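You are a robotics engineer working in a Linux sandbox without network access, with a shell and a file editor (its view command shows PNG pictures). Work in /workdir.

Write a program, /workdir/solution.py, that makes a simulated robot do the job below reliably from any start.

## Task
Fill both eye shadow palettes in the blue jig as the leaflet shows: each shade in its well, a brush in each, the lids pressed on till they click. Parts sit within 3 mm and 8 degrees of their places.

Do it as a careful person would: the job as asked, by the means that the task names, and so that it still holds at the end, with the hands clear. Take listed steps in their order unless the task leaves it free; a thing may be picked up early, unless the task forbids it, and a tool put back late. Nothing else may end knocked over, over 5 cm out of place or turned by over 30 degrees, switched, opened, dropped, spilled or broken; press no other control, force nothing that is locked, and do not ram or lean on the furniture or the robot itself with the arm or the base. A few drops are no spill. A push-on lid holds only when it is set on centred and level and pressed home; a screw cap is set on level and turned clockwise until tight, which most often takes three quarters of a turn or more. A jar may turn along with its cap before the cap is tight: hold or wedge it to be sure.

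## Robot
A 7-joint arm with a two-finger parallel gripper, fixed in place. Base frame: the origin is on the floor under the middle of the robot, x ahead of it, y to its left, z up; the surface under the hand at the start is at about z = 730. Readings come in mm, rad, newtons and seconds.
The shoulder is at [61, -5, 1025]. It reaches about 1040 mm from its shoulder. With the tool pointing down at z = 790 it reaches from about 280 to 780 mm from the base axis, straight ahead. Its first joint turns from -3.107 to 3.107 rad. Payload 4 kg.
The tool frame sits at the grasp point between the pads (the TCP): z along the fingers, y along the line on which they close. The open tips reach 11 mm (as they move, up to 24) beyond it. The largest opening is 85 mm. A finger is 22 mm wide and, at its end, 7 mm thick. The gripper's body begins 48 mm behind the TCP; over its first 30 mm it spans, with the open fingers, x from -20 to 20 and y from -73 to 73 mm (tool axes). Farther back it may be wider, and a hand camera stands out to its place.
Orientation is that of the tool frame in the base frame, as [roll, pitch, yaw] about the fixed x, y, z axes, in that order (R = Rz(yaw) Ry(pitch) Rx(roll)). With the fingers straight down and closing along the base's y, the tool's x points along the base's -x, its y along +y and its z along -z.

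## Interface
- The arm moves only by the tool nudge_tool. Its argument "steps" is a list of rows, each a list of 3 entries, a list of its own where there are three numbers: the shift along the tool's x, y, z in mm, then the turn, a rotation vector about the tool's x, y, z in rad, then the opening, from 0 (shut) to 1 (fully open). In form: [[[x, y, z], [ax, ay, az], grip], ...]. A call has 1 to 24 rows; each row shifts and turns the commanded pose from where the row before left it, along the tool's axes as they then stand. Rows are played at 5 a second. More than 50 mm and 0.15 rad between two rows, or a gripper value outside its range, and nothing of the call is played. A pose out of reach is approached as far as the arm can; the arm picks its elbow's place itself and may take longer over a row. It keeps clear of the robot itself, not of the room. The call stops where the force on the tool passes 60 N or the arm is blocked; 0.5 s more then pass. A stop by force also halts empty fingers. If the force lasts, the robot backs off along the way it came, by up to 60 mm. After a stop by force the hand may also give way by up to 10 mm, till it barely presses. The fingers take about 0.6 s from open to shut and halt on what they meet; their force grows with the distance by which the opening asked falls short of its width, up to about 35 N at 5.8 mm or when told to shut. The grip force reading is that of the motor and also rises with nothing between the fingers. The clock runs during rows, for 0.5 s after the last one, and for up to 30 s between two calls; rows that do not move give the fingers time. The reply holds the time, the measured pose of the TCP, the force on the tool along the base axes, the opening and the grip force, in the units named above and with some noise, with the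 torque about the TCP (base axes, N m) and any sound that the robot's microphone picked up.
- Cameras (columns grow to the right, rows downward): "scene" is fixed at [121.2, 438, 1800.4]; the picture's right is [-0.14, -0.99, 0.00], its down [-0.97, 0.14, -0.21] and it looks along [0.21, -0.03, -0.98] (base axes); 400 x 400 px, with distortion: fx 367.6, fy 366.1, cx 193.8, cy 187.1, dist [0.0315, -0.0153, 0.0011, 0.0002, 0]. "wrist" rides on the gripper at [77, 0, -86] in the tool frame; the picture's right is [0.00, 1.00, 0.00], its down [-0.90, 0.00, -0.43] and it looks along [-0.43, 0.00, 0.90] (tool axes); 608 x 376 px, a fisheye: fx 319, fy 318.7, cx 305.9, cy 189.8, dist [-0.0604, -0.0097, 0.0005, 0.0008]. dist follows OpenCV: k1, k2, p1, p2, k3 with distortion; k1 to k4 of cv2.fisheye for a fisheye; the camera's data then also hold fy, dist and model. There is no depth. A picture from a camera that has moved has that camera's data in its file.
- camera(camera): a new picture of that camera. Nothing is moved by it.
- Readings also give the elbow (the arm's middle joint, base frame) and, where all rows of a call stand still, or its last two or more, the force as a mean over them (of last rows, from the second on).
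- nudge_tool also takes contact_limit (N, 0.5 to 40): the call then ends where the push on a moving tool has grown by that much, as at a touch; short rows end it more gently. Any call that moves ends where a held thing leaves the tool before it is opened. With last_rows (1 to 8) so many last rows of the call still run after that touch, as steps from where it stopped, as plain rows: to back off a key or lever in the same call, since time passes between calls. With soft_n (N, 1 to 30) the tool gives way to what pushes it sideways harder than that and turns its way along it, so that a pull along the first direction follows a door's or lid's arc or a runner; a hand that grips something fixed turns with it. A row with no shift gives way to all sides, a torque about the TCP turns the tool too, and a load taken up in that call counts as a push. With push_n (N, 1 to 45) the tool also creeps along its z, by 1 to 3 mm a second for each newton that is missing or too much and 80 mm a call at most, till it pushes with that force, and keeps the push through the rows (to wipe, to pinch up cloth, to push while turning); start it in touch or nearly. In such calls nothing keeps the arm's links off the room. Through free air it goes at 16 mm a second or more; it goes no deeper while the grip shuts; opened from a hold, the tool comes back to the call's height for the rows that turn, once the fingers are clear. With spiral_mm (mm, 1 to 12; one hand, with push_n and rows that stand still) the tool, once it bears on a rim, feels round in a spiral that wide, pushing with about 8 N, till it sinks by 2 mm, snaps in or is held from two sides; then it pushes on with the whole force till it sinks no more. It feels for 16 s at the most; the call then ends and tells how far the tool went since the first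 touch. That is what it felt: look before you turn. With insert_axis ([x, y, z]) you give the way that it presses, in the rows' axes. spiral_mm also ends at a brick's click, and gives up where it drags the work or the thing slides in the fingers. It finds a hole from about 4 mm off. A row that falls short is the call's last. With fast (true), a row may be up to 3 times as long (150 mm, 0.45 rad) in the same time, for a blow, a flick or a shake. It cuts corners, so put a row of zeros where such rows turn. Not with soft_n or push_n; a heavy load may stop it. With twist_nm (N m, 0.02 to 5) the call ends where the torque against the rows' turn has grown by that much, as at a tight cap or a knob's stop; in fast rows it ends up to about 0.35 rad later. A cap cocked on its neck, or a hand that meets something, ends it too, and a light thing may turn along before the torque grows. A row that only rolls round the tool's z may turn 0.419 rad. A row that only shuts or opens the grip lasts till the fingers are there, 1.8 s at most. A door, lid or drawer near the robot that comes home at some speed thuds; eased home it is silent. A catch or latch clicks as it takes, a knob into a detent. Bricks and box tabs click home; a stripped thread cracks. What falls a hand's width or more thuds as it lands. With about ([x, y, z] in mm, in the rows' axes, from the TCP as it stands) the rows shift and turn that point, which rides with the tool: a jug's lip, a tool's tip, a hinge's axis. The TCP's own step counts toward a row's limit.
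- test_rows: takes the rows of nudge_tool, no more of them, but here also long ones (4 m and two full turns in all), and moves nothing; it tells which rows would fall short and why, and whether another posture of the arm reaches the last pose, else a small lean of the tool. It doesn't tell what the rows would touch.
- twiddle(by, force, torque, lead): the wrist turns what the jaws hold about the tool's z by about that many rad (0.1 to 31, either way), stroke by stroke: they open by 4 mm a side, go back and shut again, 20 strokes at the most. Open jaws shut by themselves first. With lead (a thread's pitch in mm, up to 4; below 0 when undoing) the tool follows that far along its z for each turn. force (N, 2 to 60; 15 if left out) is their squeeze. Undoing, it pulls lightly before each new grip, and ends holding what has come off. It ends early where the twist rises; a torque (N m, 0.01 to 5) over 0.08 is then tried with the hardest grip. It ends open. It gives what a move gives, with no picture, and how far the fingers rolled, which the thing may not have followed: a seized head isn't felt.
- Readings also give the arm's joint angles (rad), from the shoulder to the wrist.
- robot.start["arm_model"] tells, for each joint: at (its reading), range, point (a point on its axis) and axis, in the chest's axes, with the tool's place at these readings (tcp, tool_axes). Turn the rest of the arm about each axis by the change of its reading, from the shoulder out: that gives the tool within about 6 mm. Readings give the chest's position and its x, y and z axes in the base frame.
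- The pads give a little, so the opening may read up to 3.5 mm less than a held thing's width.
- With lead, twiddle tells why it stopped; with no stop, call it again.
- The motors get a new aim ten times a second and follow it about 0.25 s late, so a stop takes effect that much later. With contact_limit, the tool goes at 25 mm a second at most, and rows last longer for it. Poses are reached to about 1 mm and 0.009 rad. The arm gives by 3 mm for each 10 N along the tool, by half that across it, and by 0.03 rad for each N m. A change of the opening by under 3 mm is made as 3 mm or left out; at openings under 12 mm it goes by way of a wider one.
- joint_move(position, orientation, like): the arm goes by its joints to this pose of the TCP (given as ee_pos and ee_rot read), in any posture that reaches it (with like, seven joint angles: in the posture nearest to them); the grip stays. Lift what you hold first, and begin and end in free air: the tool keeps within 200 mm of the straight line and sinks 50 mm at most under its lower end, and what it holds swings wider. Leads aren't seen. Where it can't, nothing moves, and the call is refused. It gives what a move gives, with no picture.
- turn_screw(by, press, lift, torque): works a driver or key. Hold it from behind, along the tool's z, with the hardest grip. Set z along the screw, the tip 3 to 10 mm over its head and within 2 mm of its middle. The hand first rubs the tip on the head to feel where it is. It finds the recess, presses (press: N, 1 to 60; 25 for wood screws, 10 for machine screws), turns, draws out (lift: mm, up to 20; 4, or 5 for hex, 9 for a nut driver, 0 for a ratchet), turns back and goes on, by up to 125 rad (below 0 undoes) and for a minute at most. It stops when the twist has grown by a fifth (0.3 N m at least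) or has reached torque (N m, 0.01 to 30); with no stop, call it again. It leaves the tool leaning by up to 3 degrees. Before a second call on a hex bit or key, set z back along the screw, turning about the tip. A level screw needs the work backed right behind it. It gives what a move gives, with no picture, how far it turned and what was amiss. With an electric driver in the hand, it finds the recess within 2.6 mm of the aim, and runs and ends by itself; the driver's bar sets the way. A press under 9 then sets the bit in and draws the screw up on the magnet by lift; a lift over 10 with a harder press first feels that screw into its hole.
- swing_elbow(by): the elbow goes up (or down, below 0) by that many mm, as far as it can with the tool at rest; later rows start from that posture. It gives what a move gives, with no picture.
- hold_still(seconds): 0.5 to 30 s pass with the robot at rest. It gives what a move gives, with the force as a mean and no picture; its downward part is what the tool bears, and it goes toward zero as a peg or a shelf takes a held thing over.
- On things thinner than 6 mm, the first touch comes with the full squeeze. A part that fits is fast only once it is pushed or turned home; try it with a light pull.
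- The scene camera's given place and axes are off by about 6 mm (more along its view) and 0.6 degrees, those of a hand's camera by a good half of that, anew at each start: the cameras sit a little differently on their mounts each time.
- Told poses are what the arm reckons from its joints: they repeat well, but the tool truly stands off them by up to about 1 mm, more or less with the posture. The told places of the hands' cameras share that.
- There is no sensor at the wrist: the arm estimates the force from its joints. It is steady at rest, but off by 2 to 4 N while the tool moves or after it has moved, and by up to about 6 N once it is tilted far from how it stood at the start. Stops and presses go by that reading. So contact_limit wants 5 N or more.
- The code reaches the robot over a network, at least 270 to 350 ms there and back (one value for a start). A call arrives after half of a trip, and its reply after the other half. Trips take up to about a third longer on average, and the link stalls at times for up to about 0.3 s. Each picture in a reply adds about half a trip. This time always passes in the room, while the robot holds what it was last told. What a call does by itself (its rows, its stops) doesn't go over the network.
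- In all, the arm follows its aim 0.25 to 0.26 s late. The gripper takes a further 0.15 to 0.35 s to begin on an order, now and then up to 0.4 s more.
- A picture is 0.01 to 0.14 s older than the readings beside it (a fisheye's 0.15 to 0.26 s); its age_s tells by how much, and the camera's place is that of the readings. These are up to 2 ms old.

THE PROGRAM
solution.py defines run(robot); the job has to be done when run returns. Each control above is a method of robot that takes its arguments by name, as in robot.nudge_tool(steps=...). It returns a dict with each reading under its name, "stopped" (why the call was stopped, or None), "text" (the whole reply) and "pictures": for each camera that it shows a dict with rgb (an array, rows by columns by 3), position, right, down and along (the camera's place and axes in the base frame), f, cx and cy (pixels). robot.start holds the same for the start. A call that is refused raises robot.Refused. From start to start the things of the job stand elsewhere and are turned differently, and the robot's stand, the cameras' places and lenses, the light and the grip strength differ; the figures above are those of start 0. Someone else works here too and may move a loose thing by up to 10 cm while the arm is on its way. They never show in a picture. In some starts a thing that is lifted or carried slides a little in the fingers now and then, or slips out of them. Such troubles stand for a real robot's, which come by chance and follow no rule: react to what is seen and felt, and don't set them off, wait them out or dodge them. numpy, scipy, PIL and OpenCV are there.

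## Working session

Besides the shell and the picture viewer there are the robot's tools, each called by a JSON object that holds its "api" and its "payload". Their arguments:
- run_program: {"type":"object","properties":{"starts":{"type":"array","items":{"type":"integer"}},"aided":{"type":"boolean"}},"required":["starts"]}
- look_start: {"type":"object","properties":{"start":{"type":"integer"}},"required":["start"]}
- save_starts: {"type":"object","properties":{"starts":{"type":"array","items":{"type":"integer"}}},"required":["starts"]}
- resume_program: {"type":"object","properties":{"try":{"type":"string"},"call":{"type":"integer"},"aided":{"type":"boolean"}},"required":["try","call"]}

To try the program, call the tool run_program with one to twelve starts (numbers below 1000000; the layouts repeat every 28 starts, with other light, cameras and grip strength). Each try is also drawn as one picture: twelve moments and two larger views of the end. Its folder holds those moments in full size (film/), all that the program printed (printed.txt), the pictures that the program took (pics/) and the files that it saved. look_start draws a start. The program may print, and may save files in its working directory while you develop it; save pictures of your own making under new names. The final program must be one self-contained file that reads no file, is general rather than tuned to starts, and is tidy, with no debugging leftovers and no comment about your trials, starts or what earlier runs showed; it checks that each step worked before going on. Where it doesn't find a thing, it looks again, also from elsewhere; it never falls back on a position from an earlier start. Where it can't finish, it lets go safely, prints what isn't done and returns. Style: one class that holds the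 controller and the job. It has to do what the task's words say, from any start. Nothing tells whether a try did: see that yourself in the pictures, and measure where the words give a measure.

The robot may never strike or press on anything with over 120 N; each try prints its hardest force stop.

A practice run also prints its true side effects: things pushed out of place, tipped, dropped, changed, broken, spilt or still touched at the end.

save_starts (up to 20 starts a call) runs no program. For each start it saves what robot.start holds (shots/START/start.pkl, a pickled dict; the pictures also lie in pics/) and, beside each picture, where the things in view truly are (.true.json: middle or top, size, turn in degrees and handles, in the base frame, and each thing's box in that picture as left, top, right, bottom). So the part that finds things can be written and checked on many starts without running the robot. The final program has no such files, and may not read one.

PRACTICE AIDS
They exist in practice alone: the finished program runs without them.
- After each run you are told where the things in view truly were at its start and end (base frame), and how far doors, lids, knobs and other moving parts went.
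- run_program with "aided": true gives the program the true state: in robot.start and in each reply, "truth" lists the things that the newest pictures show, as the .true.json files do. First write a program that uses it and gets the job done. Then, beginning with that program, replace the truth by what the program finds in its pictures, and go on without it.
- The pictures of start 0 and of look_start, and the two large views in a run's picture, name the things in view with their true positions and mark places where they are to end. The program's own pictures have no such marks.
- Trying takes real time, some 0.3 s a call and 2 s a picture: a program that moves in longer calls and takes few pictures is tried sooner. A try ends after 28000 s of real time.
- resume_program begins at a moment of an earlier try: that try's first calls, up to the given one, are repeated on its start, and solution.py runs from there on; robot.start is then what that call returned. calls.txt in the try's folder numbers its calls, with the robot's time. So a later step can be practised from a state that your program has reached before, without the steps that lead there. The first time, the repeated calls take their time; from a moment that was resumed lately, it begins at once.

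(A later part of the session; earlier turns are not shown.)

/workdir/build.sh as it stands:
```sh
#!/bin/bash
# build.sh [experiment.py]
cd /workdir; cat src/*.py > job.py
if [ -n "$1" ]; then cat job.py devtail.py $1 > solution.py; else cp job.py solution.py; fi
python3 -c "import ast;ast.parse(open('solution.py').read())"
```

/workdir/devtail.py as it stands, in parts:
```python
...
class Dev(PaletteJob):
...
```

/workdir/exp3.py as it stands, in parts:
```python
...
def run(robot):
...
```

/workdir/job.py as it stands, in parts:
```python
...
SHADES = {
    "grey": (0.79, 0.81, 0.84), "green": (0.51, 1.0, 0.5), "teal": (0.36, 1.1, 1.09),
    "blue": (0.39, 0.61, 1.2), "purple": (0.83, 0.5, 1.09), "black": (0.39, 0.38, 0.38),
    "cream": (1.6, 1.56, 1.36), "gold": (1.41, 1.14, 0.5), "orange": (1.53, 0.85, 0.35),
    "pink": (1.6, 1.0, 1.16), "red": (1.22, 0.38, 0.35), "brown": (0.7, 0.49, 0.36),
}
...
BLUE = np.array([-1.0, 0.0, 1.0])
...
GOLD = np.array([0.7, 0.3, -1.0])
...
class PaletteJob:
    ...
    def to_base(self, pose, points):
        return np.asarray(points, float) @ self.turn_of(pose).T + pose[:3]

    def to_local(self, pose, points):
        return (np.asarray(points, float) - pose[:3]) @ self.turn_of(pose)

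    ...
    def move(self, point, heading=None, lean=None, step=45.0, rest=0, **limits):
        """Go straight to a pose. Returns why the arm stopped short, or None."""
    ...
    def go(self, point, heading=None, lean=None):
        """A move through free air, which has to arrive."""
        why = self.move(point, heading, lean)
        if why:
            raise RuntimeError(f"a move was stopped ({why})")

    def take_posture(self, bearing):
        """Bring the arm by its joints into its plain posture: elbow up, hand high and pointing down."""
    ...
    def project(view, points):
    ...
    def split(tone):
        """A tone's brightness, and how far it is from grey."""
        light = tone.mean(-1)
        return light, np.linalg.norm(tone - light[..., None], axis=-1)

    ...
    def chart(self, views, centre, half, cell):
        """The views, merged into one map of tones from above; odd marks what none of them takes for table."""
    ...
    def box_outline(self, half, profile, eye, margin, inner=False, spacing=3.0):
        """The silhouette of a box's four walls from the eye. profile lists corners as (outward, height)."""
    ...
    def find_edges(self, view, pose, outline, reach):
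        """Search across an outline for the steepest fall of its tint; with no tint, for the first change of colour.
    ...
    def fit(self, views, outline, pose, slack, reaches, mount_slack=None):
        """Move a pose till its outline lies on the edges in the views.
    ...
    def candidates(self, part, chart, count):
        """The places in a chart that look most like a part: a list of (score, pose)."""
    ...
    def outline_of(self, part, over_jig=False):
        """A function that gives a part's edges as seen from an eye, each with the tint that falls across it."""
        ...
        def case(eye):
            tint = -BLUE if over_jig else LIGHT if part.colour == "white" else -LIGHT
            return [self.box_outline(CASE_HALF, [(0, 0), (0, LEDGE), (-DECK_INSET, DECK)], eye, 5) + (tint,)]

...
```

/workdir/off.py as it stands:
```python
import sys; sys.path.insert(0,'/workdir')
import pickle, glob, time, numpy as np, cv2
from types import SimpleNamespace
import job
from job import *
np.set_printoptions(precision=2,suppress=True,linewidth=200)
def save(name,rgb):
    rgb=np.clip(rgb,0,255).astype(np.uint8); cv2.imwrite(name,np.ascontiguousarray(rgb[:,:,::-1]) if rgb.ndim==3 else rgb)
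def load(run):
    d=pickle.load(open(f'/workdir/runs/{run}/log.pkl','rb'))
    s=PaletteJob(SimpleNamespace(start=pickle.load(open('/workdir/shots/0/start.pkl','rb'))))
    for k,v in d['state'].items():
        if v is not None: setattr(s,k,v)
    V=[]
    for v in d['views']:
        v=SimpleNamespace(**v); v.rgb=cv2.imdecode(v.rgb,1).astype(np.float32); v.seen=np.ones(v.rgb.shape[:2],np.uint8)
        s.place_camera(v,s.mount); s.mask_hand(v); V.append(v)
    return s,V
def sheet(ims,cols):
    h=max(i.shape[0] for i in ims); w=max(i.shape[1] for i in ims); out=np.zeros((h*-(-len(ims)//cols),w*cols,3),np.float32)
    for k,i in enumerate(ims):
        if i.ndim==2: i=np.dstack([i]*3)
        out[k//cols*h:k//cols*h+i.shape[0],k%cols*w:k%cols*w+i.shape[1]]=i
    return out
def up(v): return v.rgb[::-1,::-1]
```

```bash
cd /workdir && cat > tr.sh <<'E'
#!/bin/bash
# tr.sh RUN PATTERN [N]: compact trace from a line on
grep -m1 -A${3:-30} -- "$2" runs/$1/trace.txt | sed -E "s/ q \[[^]]*\]//; s/, / /g; s/stopped in row ([0-9]+): the force on the tool changed.*/TOUCH\1/; s/<run.*//" | cut -c1-190
E
chmod +x tr.sh; ./tr.sh 008_start1 "BRING black case" 22; ./tr.sh 008_start1 "BRING grey" 36;  ./tr.sh 008_start1 "BRING lid of the black" 40 | tail -22
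```

```text
BRING black case
  grip [187.77 524.95 751.39] -54.71 0.0 68.0 False
  mv 65.5 [180.84 534.75 801.39] h -54.71 l 0.0 err [0.06 1.35 0.21] [-0.16 0.0] F [0.3 0.6 -0.8] o 73.9 0.0  
LOOK 12 approach<pick<bring
  fit [12] case [192.21 517.31 730.34] [0.0 0.0 125.36] moved [2.9 -0.91 0.0] share 0.99
  grip [186.42 525.47 751.39] -54.64 0.0 68.0 False
  mv 68.0 [186.42 525.47 764.39] h -54.64 l 0.0 err [0.48 1.03 0.61] [-0.23 -0.11] F [-0.1 -1.3 -0.2] o 68.4 0.0  
  mv 70.3 [186.18 524.95 751.39] h -54.64 l 0.0 err [0.22 1.45 0.11] [-0.23 -0.11] F [-0.8 1.0 -0.8] o 68.4 0.1  
  mv 72.4 [186.18 524.95 751.39] h -54.64 l 0.0 err [0.12 1.55 0.51] [-0.23 -0.11] F [-0.7 0.0 -0.7] o 56.0 31.9  
  mv 73.5 [186.18 524.95 779.39] h -54.64 l 0.0 err [0.42 1.05 -0.39] [-0.23 -0.11] F [-0.1 0.0 -2.6] o 56.0 31.9  
  mv 75.6 [434.23 441.5 779.9] h -45.45 l -0.0 err [-0.03 1.3 -0.3] [-0.25 -0.17] F [-0.6 0.5 -3.8] o 56.0 32.2  
LOOK 13 measure_grip<place<bring
  fit [13] case [442.56 434.15 757.43] [-0.3 -0.15 -45.73] moved [0.83 -0.83 -0.58] share 1.0
  mv 77.2 [433.44 442.2 767.05] h -45.18 l -0.01 err [-0.34 0.6 -0.25] [0.0 -0.19] F [0.4 -0.5 0.0] o 56.0 32.1  
  mv 78.2 [433.67 441.78 766.65] h -45.19 l -0.01 err [-0.37 0.72 0.25] [0.0 -0.19] F [-0.1 0.1 0.1] o 56.0 32.3  
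  mv 82.7 [433.67 441.78 754.29] h -45.19 l -0.01 err [0.33 1.02 3.41] [0.0 0.27] F [0.1 -0.6 0.5] o 56.0 32.5 TOUCH16
  mv 84.1 [434.0 442.8 757.7] h -45.19 l -0.01 err [-0.1 0.0 0.0] [-0.11 0.27] F [-0.8 -1.1 -0.4] o 63.2 0.0  
  mv 85.5 [434.0 442.8 807.7] h -45.19 l -0.01 err [-0.1 -0.8 0.4] [-0.11 -0.19] F [-1.1 1.0 -1.2] o 63.2 0.1  
LOOK 14 bring<bring
  fit [14] case [442.11 434.14 736.34] [0.0 0.0 314.7] moved [0.22 0.42 0.0] share 0.99
BRING white case
  grip [139.07 423.4 751.39] -36.82 0.0 68.0 False
  mv 88.4 [129.46 430.6 801.39] h -36.82 l 0.0 err [-0.86 -0.4 0.01] [-0.4 0.11] F [0.9 -0.1 0.2] o 73.9 0.0  
BRING grey pan
  grip [641.16 344.06 757.57] -45.22 0.0 38.0 False
  mv 114.9 [641.16 344.06 783.57] h -45.22 l 0.0 err [-0.66 0.64 0.03] [-0.31 -0.17] F [-0.3 0.9 -1.5] o 44.1 0.0  
LOOK 18 approach<pick<bring
  fit [18] pan [632.21 353.85 730.34] [0.0 0.0 -45.22] moved [0.9 -2.98 0.0] share 0.49
  fit [18] pan [608.46 300.35 730.34] [0.0 0.0 -45.22] moved [0.0 0.0 0.0] share 0.0
  fit [18] pan [639.66 322.85 730.34] [0.0 0.0 -45.22] moved [0.0 0.0 0.0] share 0.0
  fit [18] pan [663.77 350.38 730.34] [0.0 0.0 -45.22] moved [7.03 -0.7 0.0] share 0.15
  grip [632.21 353.85 757.57] -45.22 0.0 38.0 False
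  grip [632.21 353.85 757.57] -45.22 0.0 38.0 False
  mv 117.5 [632.21 353.85 783.57] h -45.22 l 0.0 err [0.49 -0.55 -0.57] [-0.31 -0.17] F [-1.0 0.7 -1.6] o 44.1 0.0  
LOOK 19 approach<pick<bring
  fit [19] pan [600.93 311.54 730.34] [0.0 0.0 -45.22] moved [0.0 0.0 0.0] share 0.0
  fit [19] pan [655.88 365.52 730.34] [0.0 0.0 -45.22] moved [2.43 4.68 0.0] share 0.15
  fit [19] pan [636.35 326.96 730.34] [0.0 0.0 -45.22] moved [0.0 0.0 0.0] share 0.0
FAIL grey pan it is no longer where it was
  mv 119.2 [632.21 353.85 800.34] h -45.22 l 0.0 err [-0.01 -0.95 -0.34] [-0.31 -0.17] F [0.5 -0.8 -0.7] o 44.1 0.0  
BRING green pan
  grip [687.59 184.05 757.57] -45.22 0.0 38.0 False
  mv 121.0 [687.59 184.05 783.57] h -45.22 l 0.0 err [-0.39 -0.75 -0.77] [-0.19 -0.52] F [-2.9 -0.5 -0.1] o 44.1 0.0  
LOOK 20 approach<pick<bring
  fit [20] pan [687.23 184.9 730.34] [0.0 0.0 -45.22] moved [1.05 -0.56 0.0] share 1.0
  grip [687.23 184.9 757.57] -45.22 0.0 38.0 False
  mv 123.2 [687.23 184.9 768.57] h -45.22 l 0.0 err [-0.83 -0.4 -0.87] [-0.19 -0.0] F [0.0 -0.3 0.1] o 38.0 0.1  
  mv 125.3 [687.64 185.11 757.57] h -45.22 l 0.0 err [-0.44 -0.51 -0.77] [-0.19 -0.0] F [-1.3 0.2 -0.6] o 38.0 0.0  
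  mv 127.7 [687.64 185.11 757.57] h -45.22 l 0.0 err [-0.34 -0.51 -0.37] [-0.19 -0.0] F [-1.3 0.2 -0.5] o 25.5 32.2  
  mv 128.7 [687.64 185.11 785.57] h -45.22 l 0.0 err [-0.64 -0.61 -0.57] [-0.19 -0.0] F [0.6 2.1 -0.9] o 25.5 32.4  
  mv 131.5 [417.67 472.05 785.2] h -45.49 l 0.0 err [0.13 -0.05 0.1] [-0.04 0.23] F [0.3 0.3 -0.4] o 25.5 32.0  
LOOK 21 measure_grip<place<bring
  fit [21] pan [417.52 472.72 758.41] [0.04 0.62 -45.34] moved [-0.2 0.58 -0.03] share 1.0
  mv 133.1 [417.59 471.76 776.74] h -45.49 l 0.01 err [-0.49 0.34 -0.04] [0.13 0.12] F [-0.9 1.2 -0.5] o 25.5 32.0  
  mv 134.2 [417.93 471.52 776.34] h -45.58 l 0.01 err [-0.33 0.08 0.56] [0.22 0.12] F [-1.2 1.1 -0.3] o 25.5 32.5  
  mv 137.8 [417.93 471.52 764.67] h -45.58 l 0.01 err [-0.63 0.98 5.03] [0.11 0.07] F [0.6 0.2 1.7] o 25.5 32.4 TOUCH14
  mv 139.7 [417.3 472.5 769.7] h -45.58 l 0.01 err [0.4 -1.0 -0.1] [0.17 0.07] F [-0.1 0.2 0.0] o 32.5 0.0  
  mv 140.8 [417.3 472.5 797.7] h -45.58 l 0.01 err [0.7 -0.8 0.0] [0.17 0.07] F [0.0 1.4 -0.4] o 32.5 0.1  
LOOK 22 bring<bring
  fit [22] pan [416.72 471.91 742.34] [-0.31 0.52 314.7] moved [-0.76 -0.34 0.0] share 1.0
  mv 416.7 [435.4 442.4 769.8] h -45.02 l -0.01 err [0.0 -0.5 -0.5] [0.13 -0.26] F [0.4 -0.1 -1.7] o 63.2 0.1  
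  mv 418.0 [435.4 442.4 819.8] h -45.02 l -0.01 err [-0.7 -0.7 -1.1] [0.13 -0.26] F [-0.2 1.4 -2.7] o 63.2 0.1  
  mv 419.8 [442.11 434.14 787.05] h -45.02 l 0.0 err [-0.11 -0.74 -0.05] [0.13 0.0] F [0.2 -0.9 -1.6] o 0.0 26.4  
  mv 424.0 [442.11 434.14 771.05] h -45.02 l 0.0 err [-0.01 -0.14 7.25] [0.13 -0.0] F [-0.1 -0.4 0.1] o 0.0 22.9 TOUCH16
  mv 426.6 [442.1 434.0 778.3] h -45.02 l 0.0 err [0.2 0.0 -1.2] [0.01 0.0] F [-4.0 -5.5 20.1] o 0.0 22.6  
  mv 429.3 [442.1 434.0 778.3] h -45.02 l 0.0 err [-0.1 0.1 -2.2] [0.01 0.0] F [-8.3 -10.0 32.3] o 0.0 23.1  
  mv 432.0 [442.1 434.0 778.3] h -45.02 l 0.0 err [-0.1 0.1 -2.4] [0.01 0.0] F [-11.3 -13.5 43.8] o 0.0 22.5  
  mv 433.2 [442.0 434.1 825.9] h -45.02 l 0.0 err [0.5 -0.5 -27.8] [0.13 0.0] F [0.1 1.5 -0.8] o 0.0 27.3 the arm fell short 
FAIL lid of the black case a move was stopped (the arm fell short)
  mv 434.4 [442.5 433.6 800.34] h -45.02 l 0.0 err [-0.4 0.6 0.26] [0.13 0.0] F [-0.5 1.6 -2.2] o 0.0 27.3  
BRING lid of the white case
  grip [306.19 679.32 753.09] -50.6 -0.08 68.0 False
  mv 436.0 [442.5 433.6 803.09] h -45.02 l 0.0 err [-0.7 0.6 0.31] [0.13 0.0] F [-1.1 1.1 -0.8] o 74.8 0.1  
  mv 438.4 [295.3 679.14 803.09] h -50.6 l -0.08 err [-0.0 0.26 0.01] [0.03 0.17] F [-0.5 -0.6 -1.0] o 74.8 0.0  
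LOOK 57 approach<pick<bring
  fit [57] lid [310.51 672.68 730.34] [0.0 0.0 129.49] moved [0.5 -1.39 0.0] share 0.62
  grip [303.86 680.75 753.09] -50.51 -0.08 68.0 False
  mv 441.0 [303.86 680.75 767.09] h -50.51 l -0.08 err [-0.46 1.05 1.21] [-0.07 -0.11] F [-1.5 -0.7 0.6] o 68.7 0.0  
  mv 443.4 [304.09 680.23 753.09] h -50.51 l -0.08 err [-0.49 0.47 0.81] [-0.06 -0.0] F [0.6 -0.6 -1.4] o 68.7 0.0  
  mv 445.5 [304.09 680.23 753.09] h -50.51 l -0.08 err [-0.49 0.37 1.11] [-0.12 -0.11] F [0.6 -1.5 -1.0] o 56.0 32.1  
  mv 446.6 [304.09 680.23 781.09] h -50.51 l -0.08 err [-0.19 -0.03 -0.49] [-0.11 -0.0] F [0.5 -1.2 -3.8] o 56.0 32.0  
  mv 449.8 [371.44 378.16 782.2] h -45.38 l -0.08 err [-0.94 0.94 0.4] [-0.42 -0.17] F [1.6 0.9 -1.1] o 56.0 32.4  
```

View /workdir/runs/008_start1/film.png

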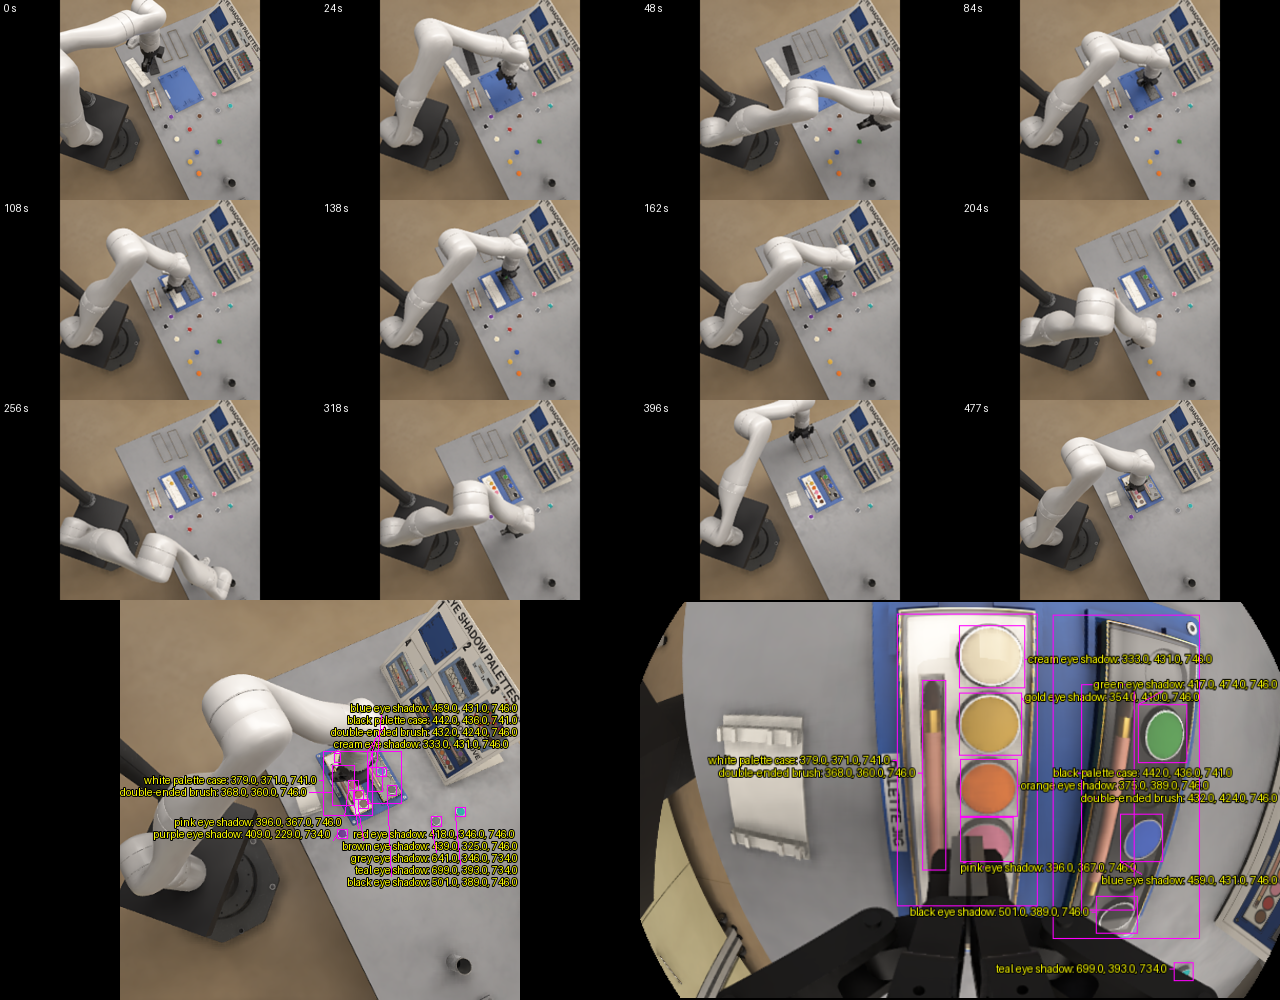

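```bash
cd /workdir && cat > tmp/t10.py <<'E'
import sys; sys.path.insert(0,'/workdir')
from off import *
ims=[]
for r in sys.argv[1:]:
  s,V=load(r); P={p.name:p for p in s.parts}
  for v in V:
    if not v.tag.startswith('approach') or 'pan' not in v.part: continue
    p=P[v.part]; t=[t for t in v.truth if t['name']==p.colour+' eye shadow']
    if not t: continue
    g=np.r_[t[0]['centre'][:2],s.table,0,0,0]; C=s.chart([v],g,(143,143),2); tone=C.tone[68:75,68:75].mean((0,1)); d=tone-np.log(SHADES[p.colour]); l,h=s.split(d)
    c=s.candidates(p,C,2); print(v.index,p.colour,np.exp(tone),'dl %.2f dh %.2f'%(l,h),[(round(a,2),int(np.hypot(*(b-g)[:2]))) for a,b in c],'share %.2f'%s.fit([v],s.outline_of(p),g,[5,5,0,0,0,0],(10,5,3,2))[1])
    if p.colour in('grey','teal','purple'): ims+=[cv2.resize(v.rgb,None,fx=.6,fy=.6),cv2.resize(np.exp(C.tone)*140*C.seen[...,None],None,fx=1.5,fy=1.5)]
save('tmp/a.png',sheet(ims[:8],4))
E
python3 tmp/t10.py 008_start1
```

```text
18 grey [0.71 0.72 0.74] dl -0.12 dh 0.01 [(0.37, 14), (0.36, 22)] share 1.00
19 grey [0.6  0.61 0.63] dl -0.29 dh 0.01 [(0.43, 52), (0.38, 125)] share 1.00
20 green [0.51 0.97 0.49] dl -0.02 dh 0.02 [(0.81, 1), (0.14, 36)] share 1.00
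23 teal [0.28 0.85 0.84] dl -0.25 dh 0.01 [(0.2, 2), (0.16, 45)] share 1.00
24 blue [0.38 0.58 1.13] dl -0.04 dh 0.04 [(0.72, 1), (0.13, 37)] share 1.00
27 purple [0.68 0.41 0.89] dl -0.20 dh 0.01 [(0.25, 2), (0.12, 36)] share 1.00
28 black [0.32 0.32 0.31] dl -0.19 dh 0.01 [(0.33, 2), (0.32, 93)] share 1.00
31 cream [1.41 1.32 1.13] dl -0.16 dh 0.04 [(0.38, 2), (0.12, 36)] share 1.00
34 gold [1.31 1.07 0.47] dl -0.07 dh 0.01 [(0.71, 1), (0.14, 36)] share 1.00
37 orange [1.47 0.79 0.34] dl -0.05 dh 0.03 [(0.76, 1), (0.13, 36)] share 1.00
40 pink [1.43 0.87 1.02] dl -0.13 dh 0.02 [(0.54, 1), (0.14, 40)] share 1.00
43 red [1.04 0.34 0.32] dl -0.12 dh 0.04 [(0.49, 1), (0.12, 36)] share 1.00
46 brown [0.62 0.44 0.33] dl -0.11 dh 0.03 [(0.59, 2), (0.13, 36)] share 1.00
```

View /workdir/tmp/a.png

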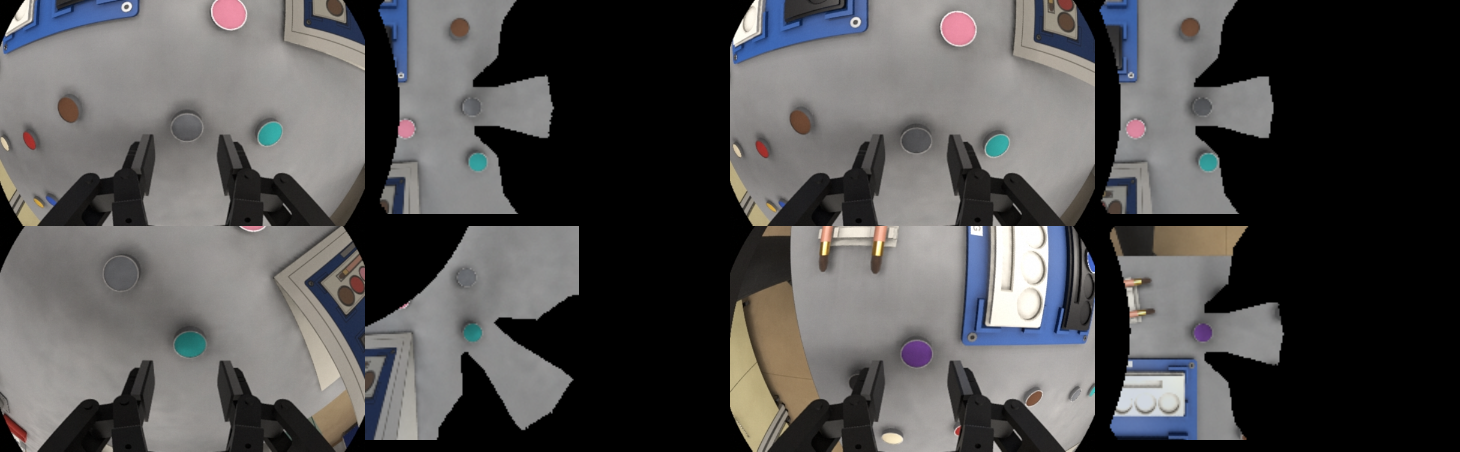

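```bash
cd /workdir && cat > st.py <<'E'
#!/usr/bin/env python3
# st.py RUN: one line per try of a part
import sys,re
for r in sys.argv[1:]:
    print('==',r); line=''; tag=''
    for l in open(f'/workdir/runs/{r}/trace.txt'):
        n=lambda s:[float(x) for x in re.findall(r'-?\d+\.?\d*(?:e-?\d+)?',s)]
        if l.startswith('BRING'):
            if line: print(line)
            line=l[6:].strip().replace(' of the','').replace(' case','').replace(' pan','')[:11].ljust(11)
        elif l.startswith('LOOK'): tag=l.split()[2].split('<')[0]; idx=l.split()[1]; first=True
        elif l.startswith(('FAIL','SURVEY','NOTE')): line+=' !'+l.strip()[:90]
        elif l.startswith('  fit') and line and tag not in('approach',):
            a=n(l.split(']',1)[1]); line+=f" {tag[:1]}{idx}({a[6]:.1f},{a[7]:.1f},{a[8]:.1f} t{a[3]:.1f},{a[4]:.1f} s{a[9]:.2f})"
        elif l.startswith('  grip') and line:
            a=n(l); g=f" l{a[4]:.2f}{'R' if 'True' in l else ''}"
            if abs(a[4])>0.01 and g not in line: line+=g
        elif 'stopped in' in l and line: line+=' T%.1f'%n(l.split('err')[1])[2]
    print(line)
E
chmod +x st.py; ./st.py 008_start1; grep -c . runs/008_start1/calls.txt; python3 - <<'E'
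import sys; sys.path.insert(0,'/workdir')
from off import *
s,V=load('008_start1'); ims=[V[i].rgb for i in (13,21,22,35,50,55)]; print([ (v.index,v.tag[:8],v.part) for v in V[48:]])
save('tmp/a.png',sheet(ims,2))
E
```

```text
== 008_start1
 !SURVEY missing []
black       m13(0.8,-0.8,-0.6 t-0.3,-0.1 s1.00) T3.4 b14(0.2,0.4,0.0 t0.0,0.0 s0.99)
white       m16(0.2,0.1,-0.5 t0.1,-0.3 s0.95) T4.4 b17(-0.0,-0.5,0.0 t0.0,0.0 s0.95)
grey        !FAIL grey pan it is no longer where it was
green       m21(-0.2,0.6,-0.0 t0.0,0.6 s1.00) T5.0 b22(-0.8,-0.3,0.0 t-0.3,0.5 s1.00)
teal        l0.16 !FAIL teal pan it is no longer where it was
blue        m25(0.0,0.3,-0.0 t0.1,0.5 s1.00) T4.0 b26(0.8,-0.6,0.0 t-0.3,0.4 s1.00)
purple      !FAIL purple pan it is no longer where it was
black       m29(-0.1,0.3,-0.0 t-0.1,0.3 s1.00) T4.6 b30(-0.1,-0.5,0.0 t-0.4,0.4 s1.00)
cream       m32(-0.0,0.5,0.0 t-0.1,-0.1 s0.87) T4.6 b33(-0.5,0.4,0.0 t-0.3,0.2 s1.00)
gold        m35(-0.4,0.8,-0.0 t0.0,1.3 s0.98) T5.3 b36(-0.4,-0.3,0.0 t-0.1,0.5 s1.00)
orange      m38(-0.0,0.6,-0.0 t-0.2,0.9 s1.00) T5.3 b39(-0.1,0.2,0.0 t-0.1,0.8 s1.00)
pink        l0.16 m41(0.0,0.5,-0.0 t0.0,1.2 s0.91) T3.8 b42(0.2,-0.5,0.0 t0.0,0.7 s1.00)
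red         m44(0.2,0.4,-0.0 t-0.1,1.4 s1.00) T4.2 b45(-0.5,-0.4,0.0 t-0.0,0.5 s1.00)
brown       m47(0.6,-0.3,0.1 t-0.1,-1.6 s0.79) T5.0 b48(-1.1,0.2,0.0 t-0.0,1.6 s1.00)
brush black m50(0.4,-0.5,0.1 t-0.4,-0.1 s0.84) b51(-0.8,-0.8,0.0 t0.0,0.0 s0.94)
brush white m53(0.8,0.1,0.0 t0.5,0.5 s0.87) b54(0.1,-0.2,0.0 t0.0,0.0 s0.88)
lid black   m56(-0.1,-0.1,-2.2 t-0.1,0.7 s1.00) T6.3 T7.2 !FAIL lid of the black case a move was stopped (the arm fell short)
lid white   l-0.08 m58(0.7,-0.5,-2.6 t0.1,0.4 s1.00) T4.0 T7.2 !FAIL lid of the white case a move was stopped (the arm fell short)
286
[(48, 'bring<br', 'brown pan'), (49, 'approach', 'brush of the black case'), (50, 'measure_', 'brush of the black case'), (51, 'bring<br', 'brush of the black case'), (52, 'approach', 'brush of the white case'), (53, 'measure_', 'brush of the white case'), (54, 'bring<br', 'brush of the white case'), (55, 'approach', 'lid of the black case'), (56, 'measure_', 'lid of the black case'), (57, 'approach', 'lid of the white case'), (58, 'measure_', 'lid of the white case')]
```

View /workdir/tmp/a.png

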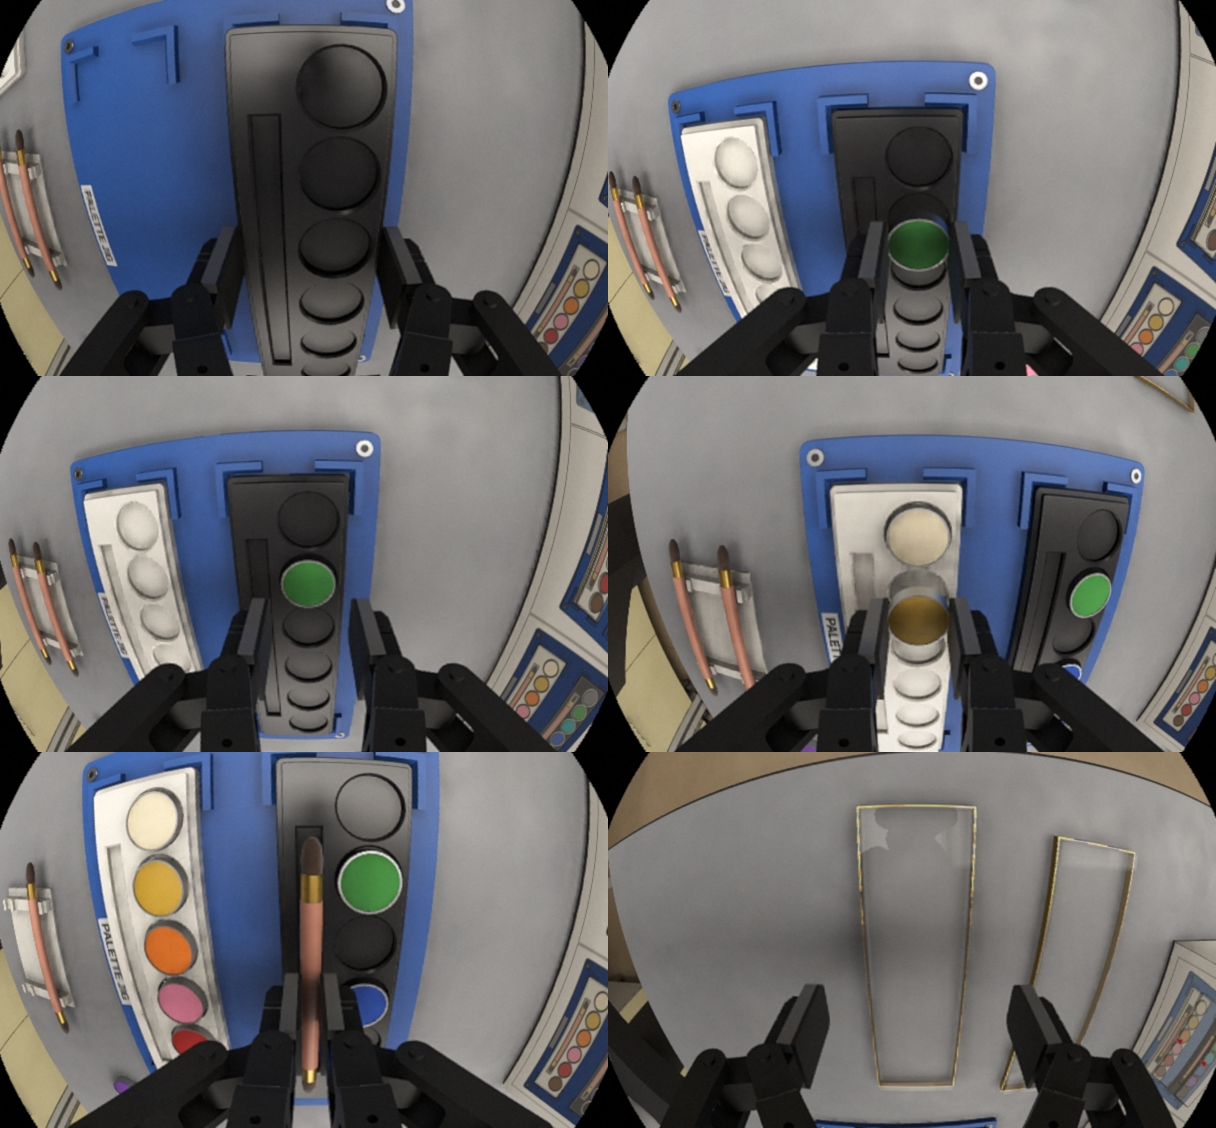

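```bash
cd /workdir && cat > tmp/t11.py <<'E'
import sys; sys.path.insert(0,'/workdir')
from off import *
from scipy.optimize import least_squares
def dims(s,views,make,d0,pose,names,free=(0,1,5)):
    d=np.array(d0,float); pose=pose.copy(); free=list(free)
    for reach in (5,3,2,2):
        F=[]
        for v in views:
            parts=make(d)(s.to_local(pose,v.origin)); allp=np.vstack([p[0] for p in parts])
            pts,e,n,c=s.find_edges(v,pose,make(d),reach)
            idx=np.array([np.abs(allp-p).sum(1).argmin() for p in pts],int); F.append((idx[c],e[c],n[c]))
        def res(x):
            p=pose.copy(); p[free]+=x[len(d):-1]*np.array([1,1,1,.01,.01,.01])[free]
            return np.concatenate([((s.project(v,s.to_base(p,np.vstack([q[0] for q in make(x[:len(d)])(s.to_local(pose,v.origin))])[i]))-e)*n).sum(1)+x[-1] for v,(i,e,n) in zip(views,F) if len(i)]+[(x[:len(d)]-d0)*.3])
        r=least_squares(res,np.r_[d,np.zeros(len(free)+1)],loss='cauchy',f_scale=.4); d=r.x[:len(d)]; pose[free]+=r.x[len(d):-1]*np.array([1,1,1,.01,.01,.01])[free]
    print(dict(zip(names.split(),d.round(2).tolist())),'swell %.2f'%r.x[-1],'med %.2f'%np.median(np.abs(r.fun)),len(r.fun),s.to_local(s.jig,pose[:3]))
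    return pose
def box(s,L,W,prof,eye,inner=False):
    prof=np.array(prof); P=[];D=[]
    p,d=s.box_outline((96,28),prof,eye,5,inner); p=p.copy()
    ends=np.abs(d[:,1])>.5; p[ends,0]+=np.sign(p[ends,0])*(L-96); p[~ends,1]+=np.sign(p[~ends,1])*(W-28); return p,d
if __name__=='__main__':
  s,V=load(sys.argv[1])
  for n in ('black','white'):
    name=f'lid of the {n} case'; k=[v.index for v in V if v.part==name and v.tag.startswith('app')][0]
    mk=lambda d:lambda eye:[box(s,d[0],d[1],[(o,h) for o in(0,-d[3]) for h in(0,d[2])],eye,i)+(GOLD,) for i in(0,1)]
    dims(s,[v for v in V[1:19]+[V[k]] if v.poses[name] is None or True],mk,[96,28,10,1.4],V[k+1].poses[name]*0+V[k].poses[name],'L W H wall')
    name=f'{n} case'; vs=[v for v in V[17:50] if v.tag.startswith(('bring','meas'))]; pose=vs[-1].poses[name]
    mk=lambda d:lambda eye:[box(s,d[0],d[1],[(0,0),(0,d[2]),(-d[3],10)],eye)+(-BLUE,)]
    pose=dims(s,vs,mk,[96,28,6,2.2],pose,'L W ledge inset')
    for p in s.parts:
        if p.done and p.case is not None and p.case.name==name and p.kind!='lid':
            later=[v for v in V[:55] if v.index>max(u.index for u in V if u.part==p.name)-1 and v.tag.startswith(('bring','meas'))]
            q,sh=s.fit(later,s.outline_of(p,True),p.pose,[2,2,2,0,0,0 if p.kind=='pan' else .02],(5,3,2)); print('   ',p.name,s.to_local(pose,q[:3]),round(sh,2))
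E
python3 tmp/t11.py 008_start1
```

```text
{'L': 95.59, 'W': 27.85, 'H': 6.44, 'wall': -0.6} swell 0.17 med 0.44 1723 [-278.45   22.16    0.  ]
{'L': 95.72, 'W': 27.68, 'ledge': 4.59, 'inset': 3.72} swell 0.38 med 0.62 1555 [ 0.41 44.91  6.  ]
    green pan [-44.75   8.98   5.18] 0.79
    blue pan [15.17  9.35  4.91] 0.82
    black pan [74.44  8.56  5.2 ] 0.93
    brush of the black case [ -0.73 -16.24   7.67] 0.87
{'L': 96.94, 'W': 28.89, 'H': 5.98, 'wall': 0.97} swell 0.14 med 0.41 1430 [-260.95  120.03    0.  ]
{'L': 95.09, 'W': 27.12, 'ledge': 5.04, 'inset': 4.84} swell 1.91 med 0.24 1679 [  1.03 -45.03   6.  ]
    cream pan [-75.2    9.61   6.35] 0.6
    gold pan [-44.98   9.55   5.58] 0.61
    orange pan [-15.1    9.55   5.1 ] 0.56
    pink pan [14.64  9.34  5.77] 0.66
    red pan [43.67  9.14  5.95] 0.73
    brown pan [73.02  9.12  5.05] 1.0
    brush of the white case [ -0.68 -14.76   7.32] 0.96
```

```bash
cd /workdir && ls runs/008_start1/pics | head -4; cat runs/008_start1/pics/$(ls runs/008_start1/pics | grep json | sed -n 30p) | head -c 700; echo; cat > tmp/t12.py <<'E'
import sys; sys.path.insert(0,'/workdir')
from off import *
import json
s,V=load(sys.argv[1]); print(s.mount,s.jig)
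J=sorted(f for f in glob.glob(f'runs/{sys.argv[1]}/pics/*wrist.json')); print(len(J),len(V)); J=J[-len(V):]
off=np.array([(np.array(json.load(open(f))['position'])-v.tcp)@v.tool for f,v in zip(J,V)]); print(off.mean(0),off.std(0),np.abs(off-off.mean(0)).max(0))
P={p.name:p for p in s.parts}
for v in V[13:55]:
    if not v.tag.startswith(('bring',)): continue
    q,sh=s.fit([v],s.jig_outline,s.jig,[2,2,0,0,0,0],(4,2,2)); o=f"{v.index} tcp {s.to_local(s.jig,v.tcp).round()} jig {s.to_local(s.jig,q[:3])[:2]} {sh:.2f} "
    for n in ('cream','gold','orange','pink','red','brown'):
        p=P[n+' pan']
        if v.index>=max(u.index for u in V if u.part==p.name):
            q,sh=s.fit([v],s.outline_of(p),p.pose,[2,2,0,0,0,0],(5,3,2))
            o+=f"| {s.to_local(s.jig,q[:3])[:2].round(1)} " if sh>.7 else '| - '
    print(o)
E
python3 tmp/t12.py 008_start1
```

```text
000_scene.json
000_scene.png
000_wrist.json
000_wrist.png
{"position": [353.6, 283.6, 869.4], "right": [0.7091, 0.7051, 0.0012], "down": [0.6358, -0.6401, 0.4314], "along": [0.3049, -0.3051, -0.9022], "f": 319.0, "cx": 305.9, "cy": 189.8, "fy": 318.7, "dist": [-0.0604, -0.0097, 0.0005, 0.0008], "model": "fisheye", "age_s": 0.185}
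[-2.13 -1.08 -0.25 -0.    0.    0.  ] [410.37 402.45 730.34   0.     0.     5.49]
60 59
[ 77.88   0.15 -85.8 ] [0.83 0.65 0.4 ] [2.95 1.94 0.94]
14 tcp [-12.  45.  78.] jig [-0.12  0.07] 0.92 
17 tcp [-10. -44.  78.] jig [ 0.05 -0.56] 0.92 
22 tcp [-44.  54.  67.] jig [-0.64 -0.07] 0.83 
26 tcp [15. 54. 68.] jig [0.34 0.41] 0.88 
30 tcp [74. 54. 68.] jig [-0.19  0.59] 0.92 
33 tcp [-74. -35.  67.] jig [ 0.24 -0.69] 0.97 | [-74.3 -35.4] 
36 tcp [-44. -36.  67.] jig [-0.13 -0.91] 0.87 | [-73.9 -35.9] | [-44.1 -35.9] 
39 tcp [-14. -35.  67.] jig [-0.14 -0.52] 0.82 | [-73.8 -35.3] | [-44.2 -35.4] | [-14.6 -35.4] 
42 tcp [ 16. -36.  69.] jig [ 0.35 -0.17] 1.00 | [-73.3 -35.4] | [-43.5 -35.5] | [-13.9 -35.6] | [ 15.7 -35.7] 
45 tcp [ 45. -36.  68.] jig [ 0.34 -0.53] 1.00 | - | [-43.8 -35.8] | [-14.  -35.9] | [ 15.6 -36.1] | [ 44.7 -36.1] 
48 tcp [ 74. -36.  68.] jig [-0.01 -0.53] 1.00 | - | - | [-14.8 -36. ] | [ 14.9 -36.1] | [ 44.  -36.1] | [ 73.6 -36.1] 
51 tcp [-2. 29. 95.] jig [-0.13 -0.51] 0.91 | [-74.9 -36. ] | [-45.3 -36.1] | [-15.7 -36.1] | [ 14.  -36.3] | [ 43.1 -36.3] | - 
54 tcp [ -1. -61.  93.] jig [ 0.5  -0.57] 1.00 | [-74.2 -35. ] | [-44.3 -35.1] | [-14.6 -35. ] | [ 14.9 -34.7] | - | - 
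```

```bash
cd /workdir && cat > tmp/t13.py <<'E'
import sys; sys.path.insert(0,'/workdir')
from off import *
import json
s,V=load(sys.argv[1])
J=[json.load(open(f)) for f in sorted(glob.glob(f'runs/{sys.argv[1]}/pics/*wrist.json'))][-len(V):]
for j,v in list(zip(J,V))[:26]:
    A=np.array([j['right'],j['down'],j['along']])@v.tool
    if v.index==0: A0=A
    print(v.index,v.tag[:6],(np.array(j['position'])-v.tcp)@v.tool,Rotation.from_matrix(A@A0.T).as_rotvec()*1000,j['age_s'])
E
python3 tmp/t13.py 008_start1; python3 -c "
import pickle;s=pickle.load(open('/workdir/shots/1/start.pkl','rb'));print({k:v for k,v in s.items() if k not in('pictures','arm_model','text')}); print({k:v for k,v in s['pictures']['wrist'].items() if k!='rgb'})"
```

```text
0 find_j [ 77.83   1.75 -85.24] [0. 0. 0.] 0.19
1 look_f [ 78.64  -0.29 -85.81] [ 0.35 -4.53  4.76] 0.193
2 look_f [ 77.04   0.48 -86.45] [ 2.23 -3.16  1.94] 0.202
3 look_f [ 78.05  -1.11 -85.06] [ 0.46 -2.66  2.78] 0.205
4 look_f [ 77.14  -1.35 -85.8 ] [ 0.55 -4.65  1.77] 0.176
5 look_f [ 74.92  -0.67 -86.05] [-1.17 -4.76  2.65] 0.177
6 look_f [ 75.66  -0.25 -84.9 ] [ 0.83 -4.43  0.25] 0.182
7 look_f [ 75.31  -0.15 -85.8 ] [-0.13 -3.06  1.26] 0.193
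8 look_f [ 75.8   -0.01 -85.8 ] [ 0.11 -2.58  0.44] 0.187
9 look_f [ 76.85  -1.8  -85.89] [ 0.34 -3.38  2.22] 0.204
10 look_f [ 78.7    0.53 -85.6 ] [ 1.93 -0.02 -0.95] 0.198
11 look_f [ 78.63  -0.39 -85.5 ] [ 2.03 -3.85  0.76] 0.179
12 approa [ 77.47  -0.13 -86.2 ] [-0.7  -0.21  0.81] 0.201
13 measur [ 77.72  -0.19 -85.61] [ 2.86 -1.64  0.12] 0.18
14 bring< [ 78.23   0.4  -85.14] [ 0.94 -0.47  2.32] 0.204
15 approa [ 77.63   0.73 -85.75] [-2.12 -0.37  4.43] 0.195
16 measur [ 78.     0.35 -85.7 ] [ 0.32 -2.21  1.17] 0.187
17 bring< [ 77.97   0.23 -85.47] [-0.2  -0.87  2.21] 0.186
18 approa [ 77.83   0.06 -85.87] [-0.22 -2.13  1.78] 0.2
19 approa [ 78.32  -0.02 -85.67] [-0.4  -2.24  2.04] 0.188
20 approa [ 78.77   0.52 -85.29] [8.99 1.14 2.82] 0.202
21 measur [ 79.     0.26 -86.42] [-3.52 -2.47  4.01] 0.175
22 bring< [ 78.47   0.62 -86.17] [ 0.7  -1.7   0.74] 0.178
23 approa [ 77.54   1.85 -85.88] [ 2.95 -2.77  2.53] 0.192
24 approa [ 77.69   0.65 -85.35] [0.62 2.25 5.24] 0.189
25 measur [ 78.27  -0.43 -85.79] [-2.52 -2.81  2.4 ] 0.195
{'stopped': None, 't': 0.0, 'ee_pos': [244.2, 382.2, 1016.8], 'ee_rot': [-3.142, 0.002, 3.14], 'force': [0.0, 0.0, 0.0], 'wrist_torque': [0.0, 0.0, 0.0], 'opening': 85.3, 'gripper_force': 0.0, 'joint angles': [1.087, 0.305, -0.042, 1.588, 0.014, 1.246, 2.009], 'elbow': [123.0, 109.0, 1425.9], 'chest position': [-0.1, 0.1, 1024.8], 'chest axes': [[1.0, 0.0002, 0.0], [-0.0002, 1.0, 0.0], [0.0, 0.0, 1.0]]}
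{'position': array([ 166.5,  383.5, 1102.5]), 'right': array([ 5.e-04,  1.e+00, -2.e-04]), 'down': array([ 9.024e-01, -4.000e-04,  4.309e-01]), 'along': array([ 4.309e-01, -4.000e-04, -9.024e-01]), 'f': 319.0, 'cx': 305.9, 'cy': 189.8, 'fy': 318.7, 'dist': array([-0.0604, -0.0097,  0.0005,  0.0008]), 'model': 'fisheye', 'age_s': 0.194}
```

```bash
cd /workdir && cat > exp4.py <<'E'
def run(robot):
    s=Dev(robot); s.take_posture(0.85); rng=np.random.default_rng(0)
    c=np.array([410,400,830.]); s.go(c,-0.78)
    def rd(r): return np.r_[r['ee_pos'],1000*Rotation.from_matrix(Rotation.from_euler('xyz',r['ee_rot']).as_matrix()@s.aim_axes.T).as_rotvec()]
    for size in (150,25,3):
      for rest in (0,2,4):
        out=[]
        for k in range(4):
            d=rng.normal(size=3)*[1,1,.3]; p=c+d/np.linalg.norm(d)*size/2*[1,1,.5]
            s.move(p,rest=rest); a=rd(s.reply); b=rd(robot.hold_still(seconds=0.5)); e=rd(robot.hold_still(seconds=1.0)); f=rd(robot.hold_still(seconds=1.0))
            n=lambda x:[np.linalg.norm(x[:3]),np.linalg.norm(x[3:])]
            out.append(n(a-f)+n(b-f)+n(e-f)+n(f-np.r_[p,0,0,0]))
        print(size,rest,np.mean(out,0).round(2))
E
./build.sh exp4.py
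```

```text
(no output)
```

{"api": "run_program", "payload": {"starts": [1], "aided": true}}

```text
start 1: the program ran to its end; ended at 248 s after 146 calls; force stops 0; side effects: none; picture: runs/009_start1/film.png
truly, at the start (base frame, mm): white palette case middle [147.0, 417.0, 735.0], turned -36.0 degrees; cream eye shadow middle [472.0, 126.0, 734.0], turned 177.0 degrees; gold eye shadow middle [569.0, 39.0, 734.0], turned -91.0 degrees; orange eye shadow middle [626.0, 1.0, 734.0], turned 170.0 degrees; pink eye shadow middle [598.0, 430.0, 734.0], turned -130.0 degrees; red eye shadow middle [523.0, 196.0, 734.0], turned 11.0 degrees; brown eye shadow middle [554.0, 282.0, 734.0], turned -33.0 degrees; double-ended brush middle [272.0, 281.0, 743.0], turned -53.0 degrees; black palette case middle [192.0, 517.0, 735.0], turned -54.0 degrees; grey eye shadow middle [641.0, 346.0, 734.0], turned -60.0 degrees; green eye shadow middle [687.0, 185.0, 734.0], turned 143.0 degrees; teal eye shadow middle [699.0, 393.0, 734.0], turned -80.0 degrees; blue eye shadow middle [589.0, 96.0, 734.0], turned 159.0 degrees; purple eye shadow middle [409.0, 229.0, 734.0], turned 35.0 degrees; black eye shadow middle [397.0, 170.0, 734.0], turned 144.0 degrees; double-ended brush middle [304.0, 305.0, 743.0], turned -53.0 degrees
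truly, at the end (base frame, mm): white palette case middle [147.0, 417.0, 735.0], turned -36.0 degrees; cream eye shadow middle [472.0, 126.0, 734.0], turned 177.0 degrees; gold eye shadow middle [569.0, 39.0, 734.0], turned -91.0 degrees; orange eye shadow middle [626.0, 1.0, 734.0], turned 170.0 degrees; pink eye shadow middle [598.0, 430.0, 734.0], turned -130.0 degrees; red eye shadow middle [523.0, 196.0, 734.0], turned 11.0 degrees; brown eye shadow middle [554.0, 282.0, 734.0], turned -33.0 degrees; double-ended brush middle [272.0, 281.0, 743.0], turned -53.0 degrees; black palette case middle [192.0, 517.0, 735.0], turned -54.0 degrees; grey eye shadow middle [641.0, 346.0, 734.0], turned -60.0 degrees; green eye shadow middle [687.0, 185.0, 734.0], turned 143.0 degrees; teal eye shadow middle [699.0, 393.0, 734.0], turned -80.0 degrees; blue eye shadow middle [589.0, 96.0, 734.0], turned 159.0 degrees; purple eye shadow middle [409.0, 229.0, 734.0], turned 35.0 degrees; black eye shadow middle [397.0, 170.0, 734.0], turned 144.0 degrees; double-ended brush middle [304.0, 305.0, 743.0], turned -53.0 degrees
150 0 [0.45 3.06 0.09 0.   0.03 0.   1.29 8.77]
150 2 [0.26 0.5  0.08 0.   0.03 0.   1.04 6.78]
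150 4 [0.09 0.   0.   0.   0.   0.   0.96 6.78]
25 0 [0.6  2.89 0.07 0.   0.   0.   0.86 7.  ]
25 2 [0.15 0.5  0.05 0.   0.06 0.   1.18 6.78]
25 4 [0.   0.   0.   0.   0.03 0.   1.08 6.78]
3 0 [0.24 1.   0.03 0.   0.   0.   1.41 6.78]
3 2 [0.11 0.5  0.03 0.   0.03 0.   1.19 6.78]
3 4 [0.11 0.   0.   0.   0.03 0.   1.13 6.78]
```

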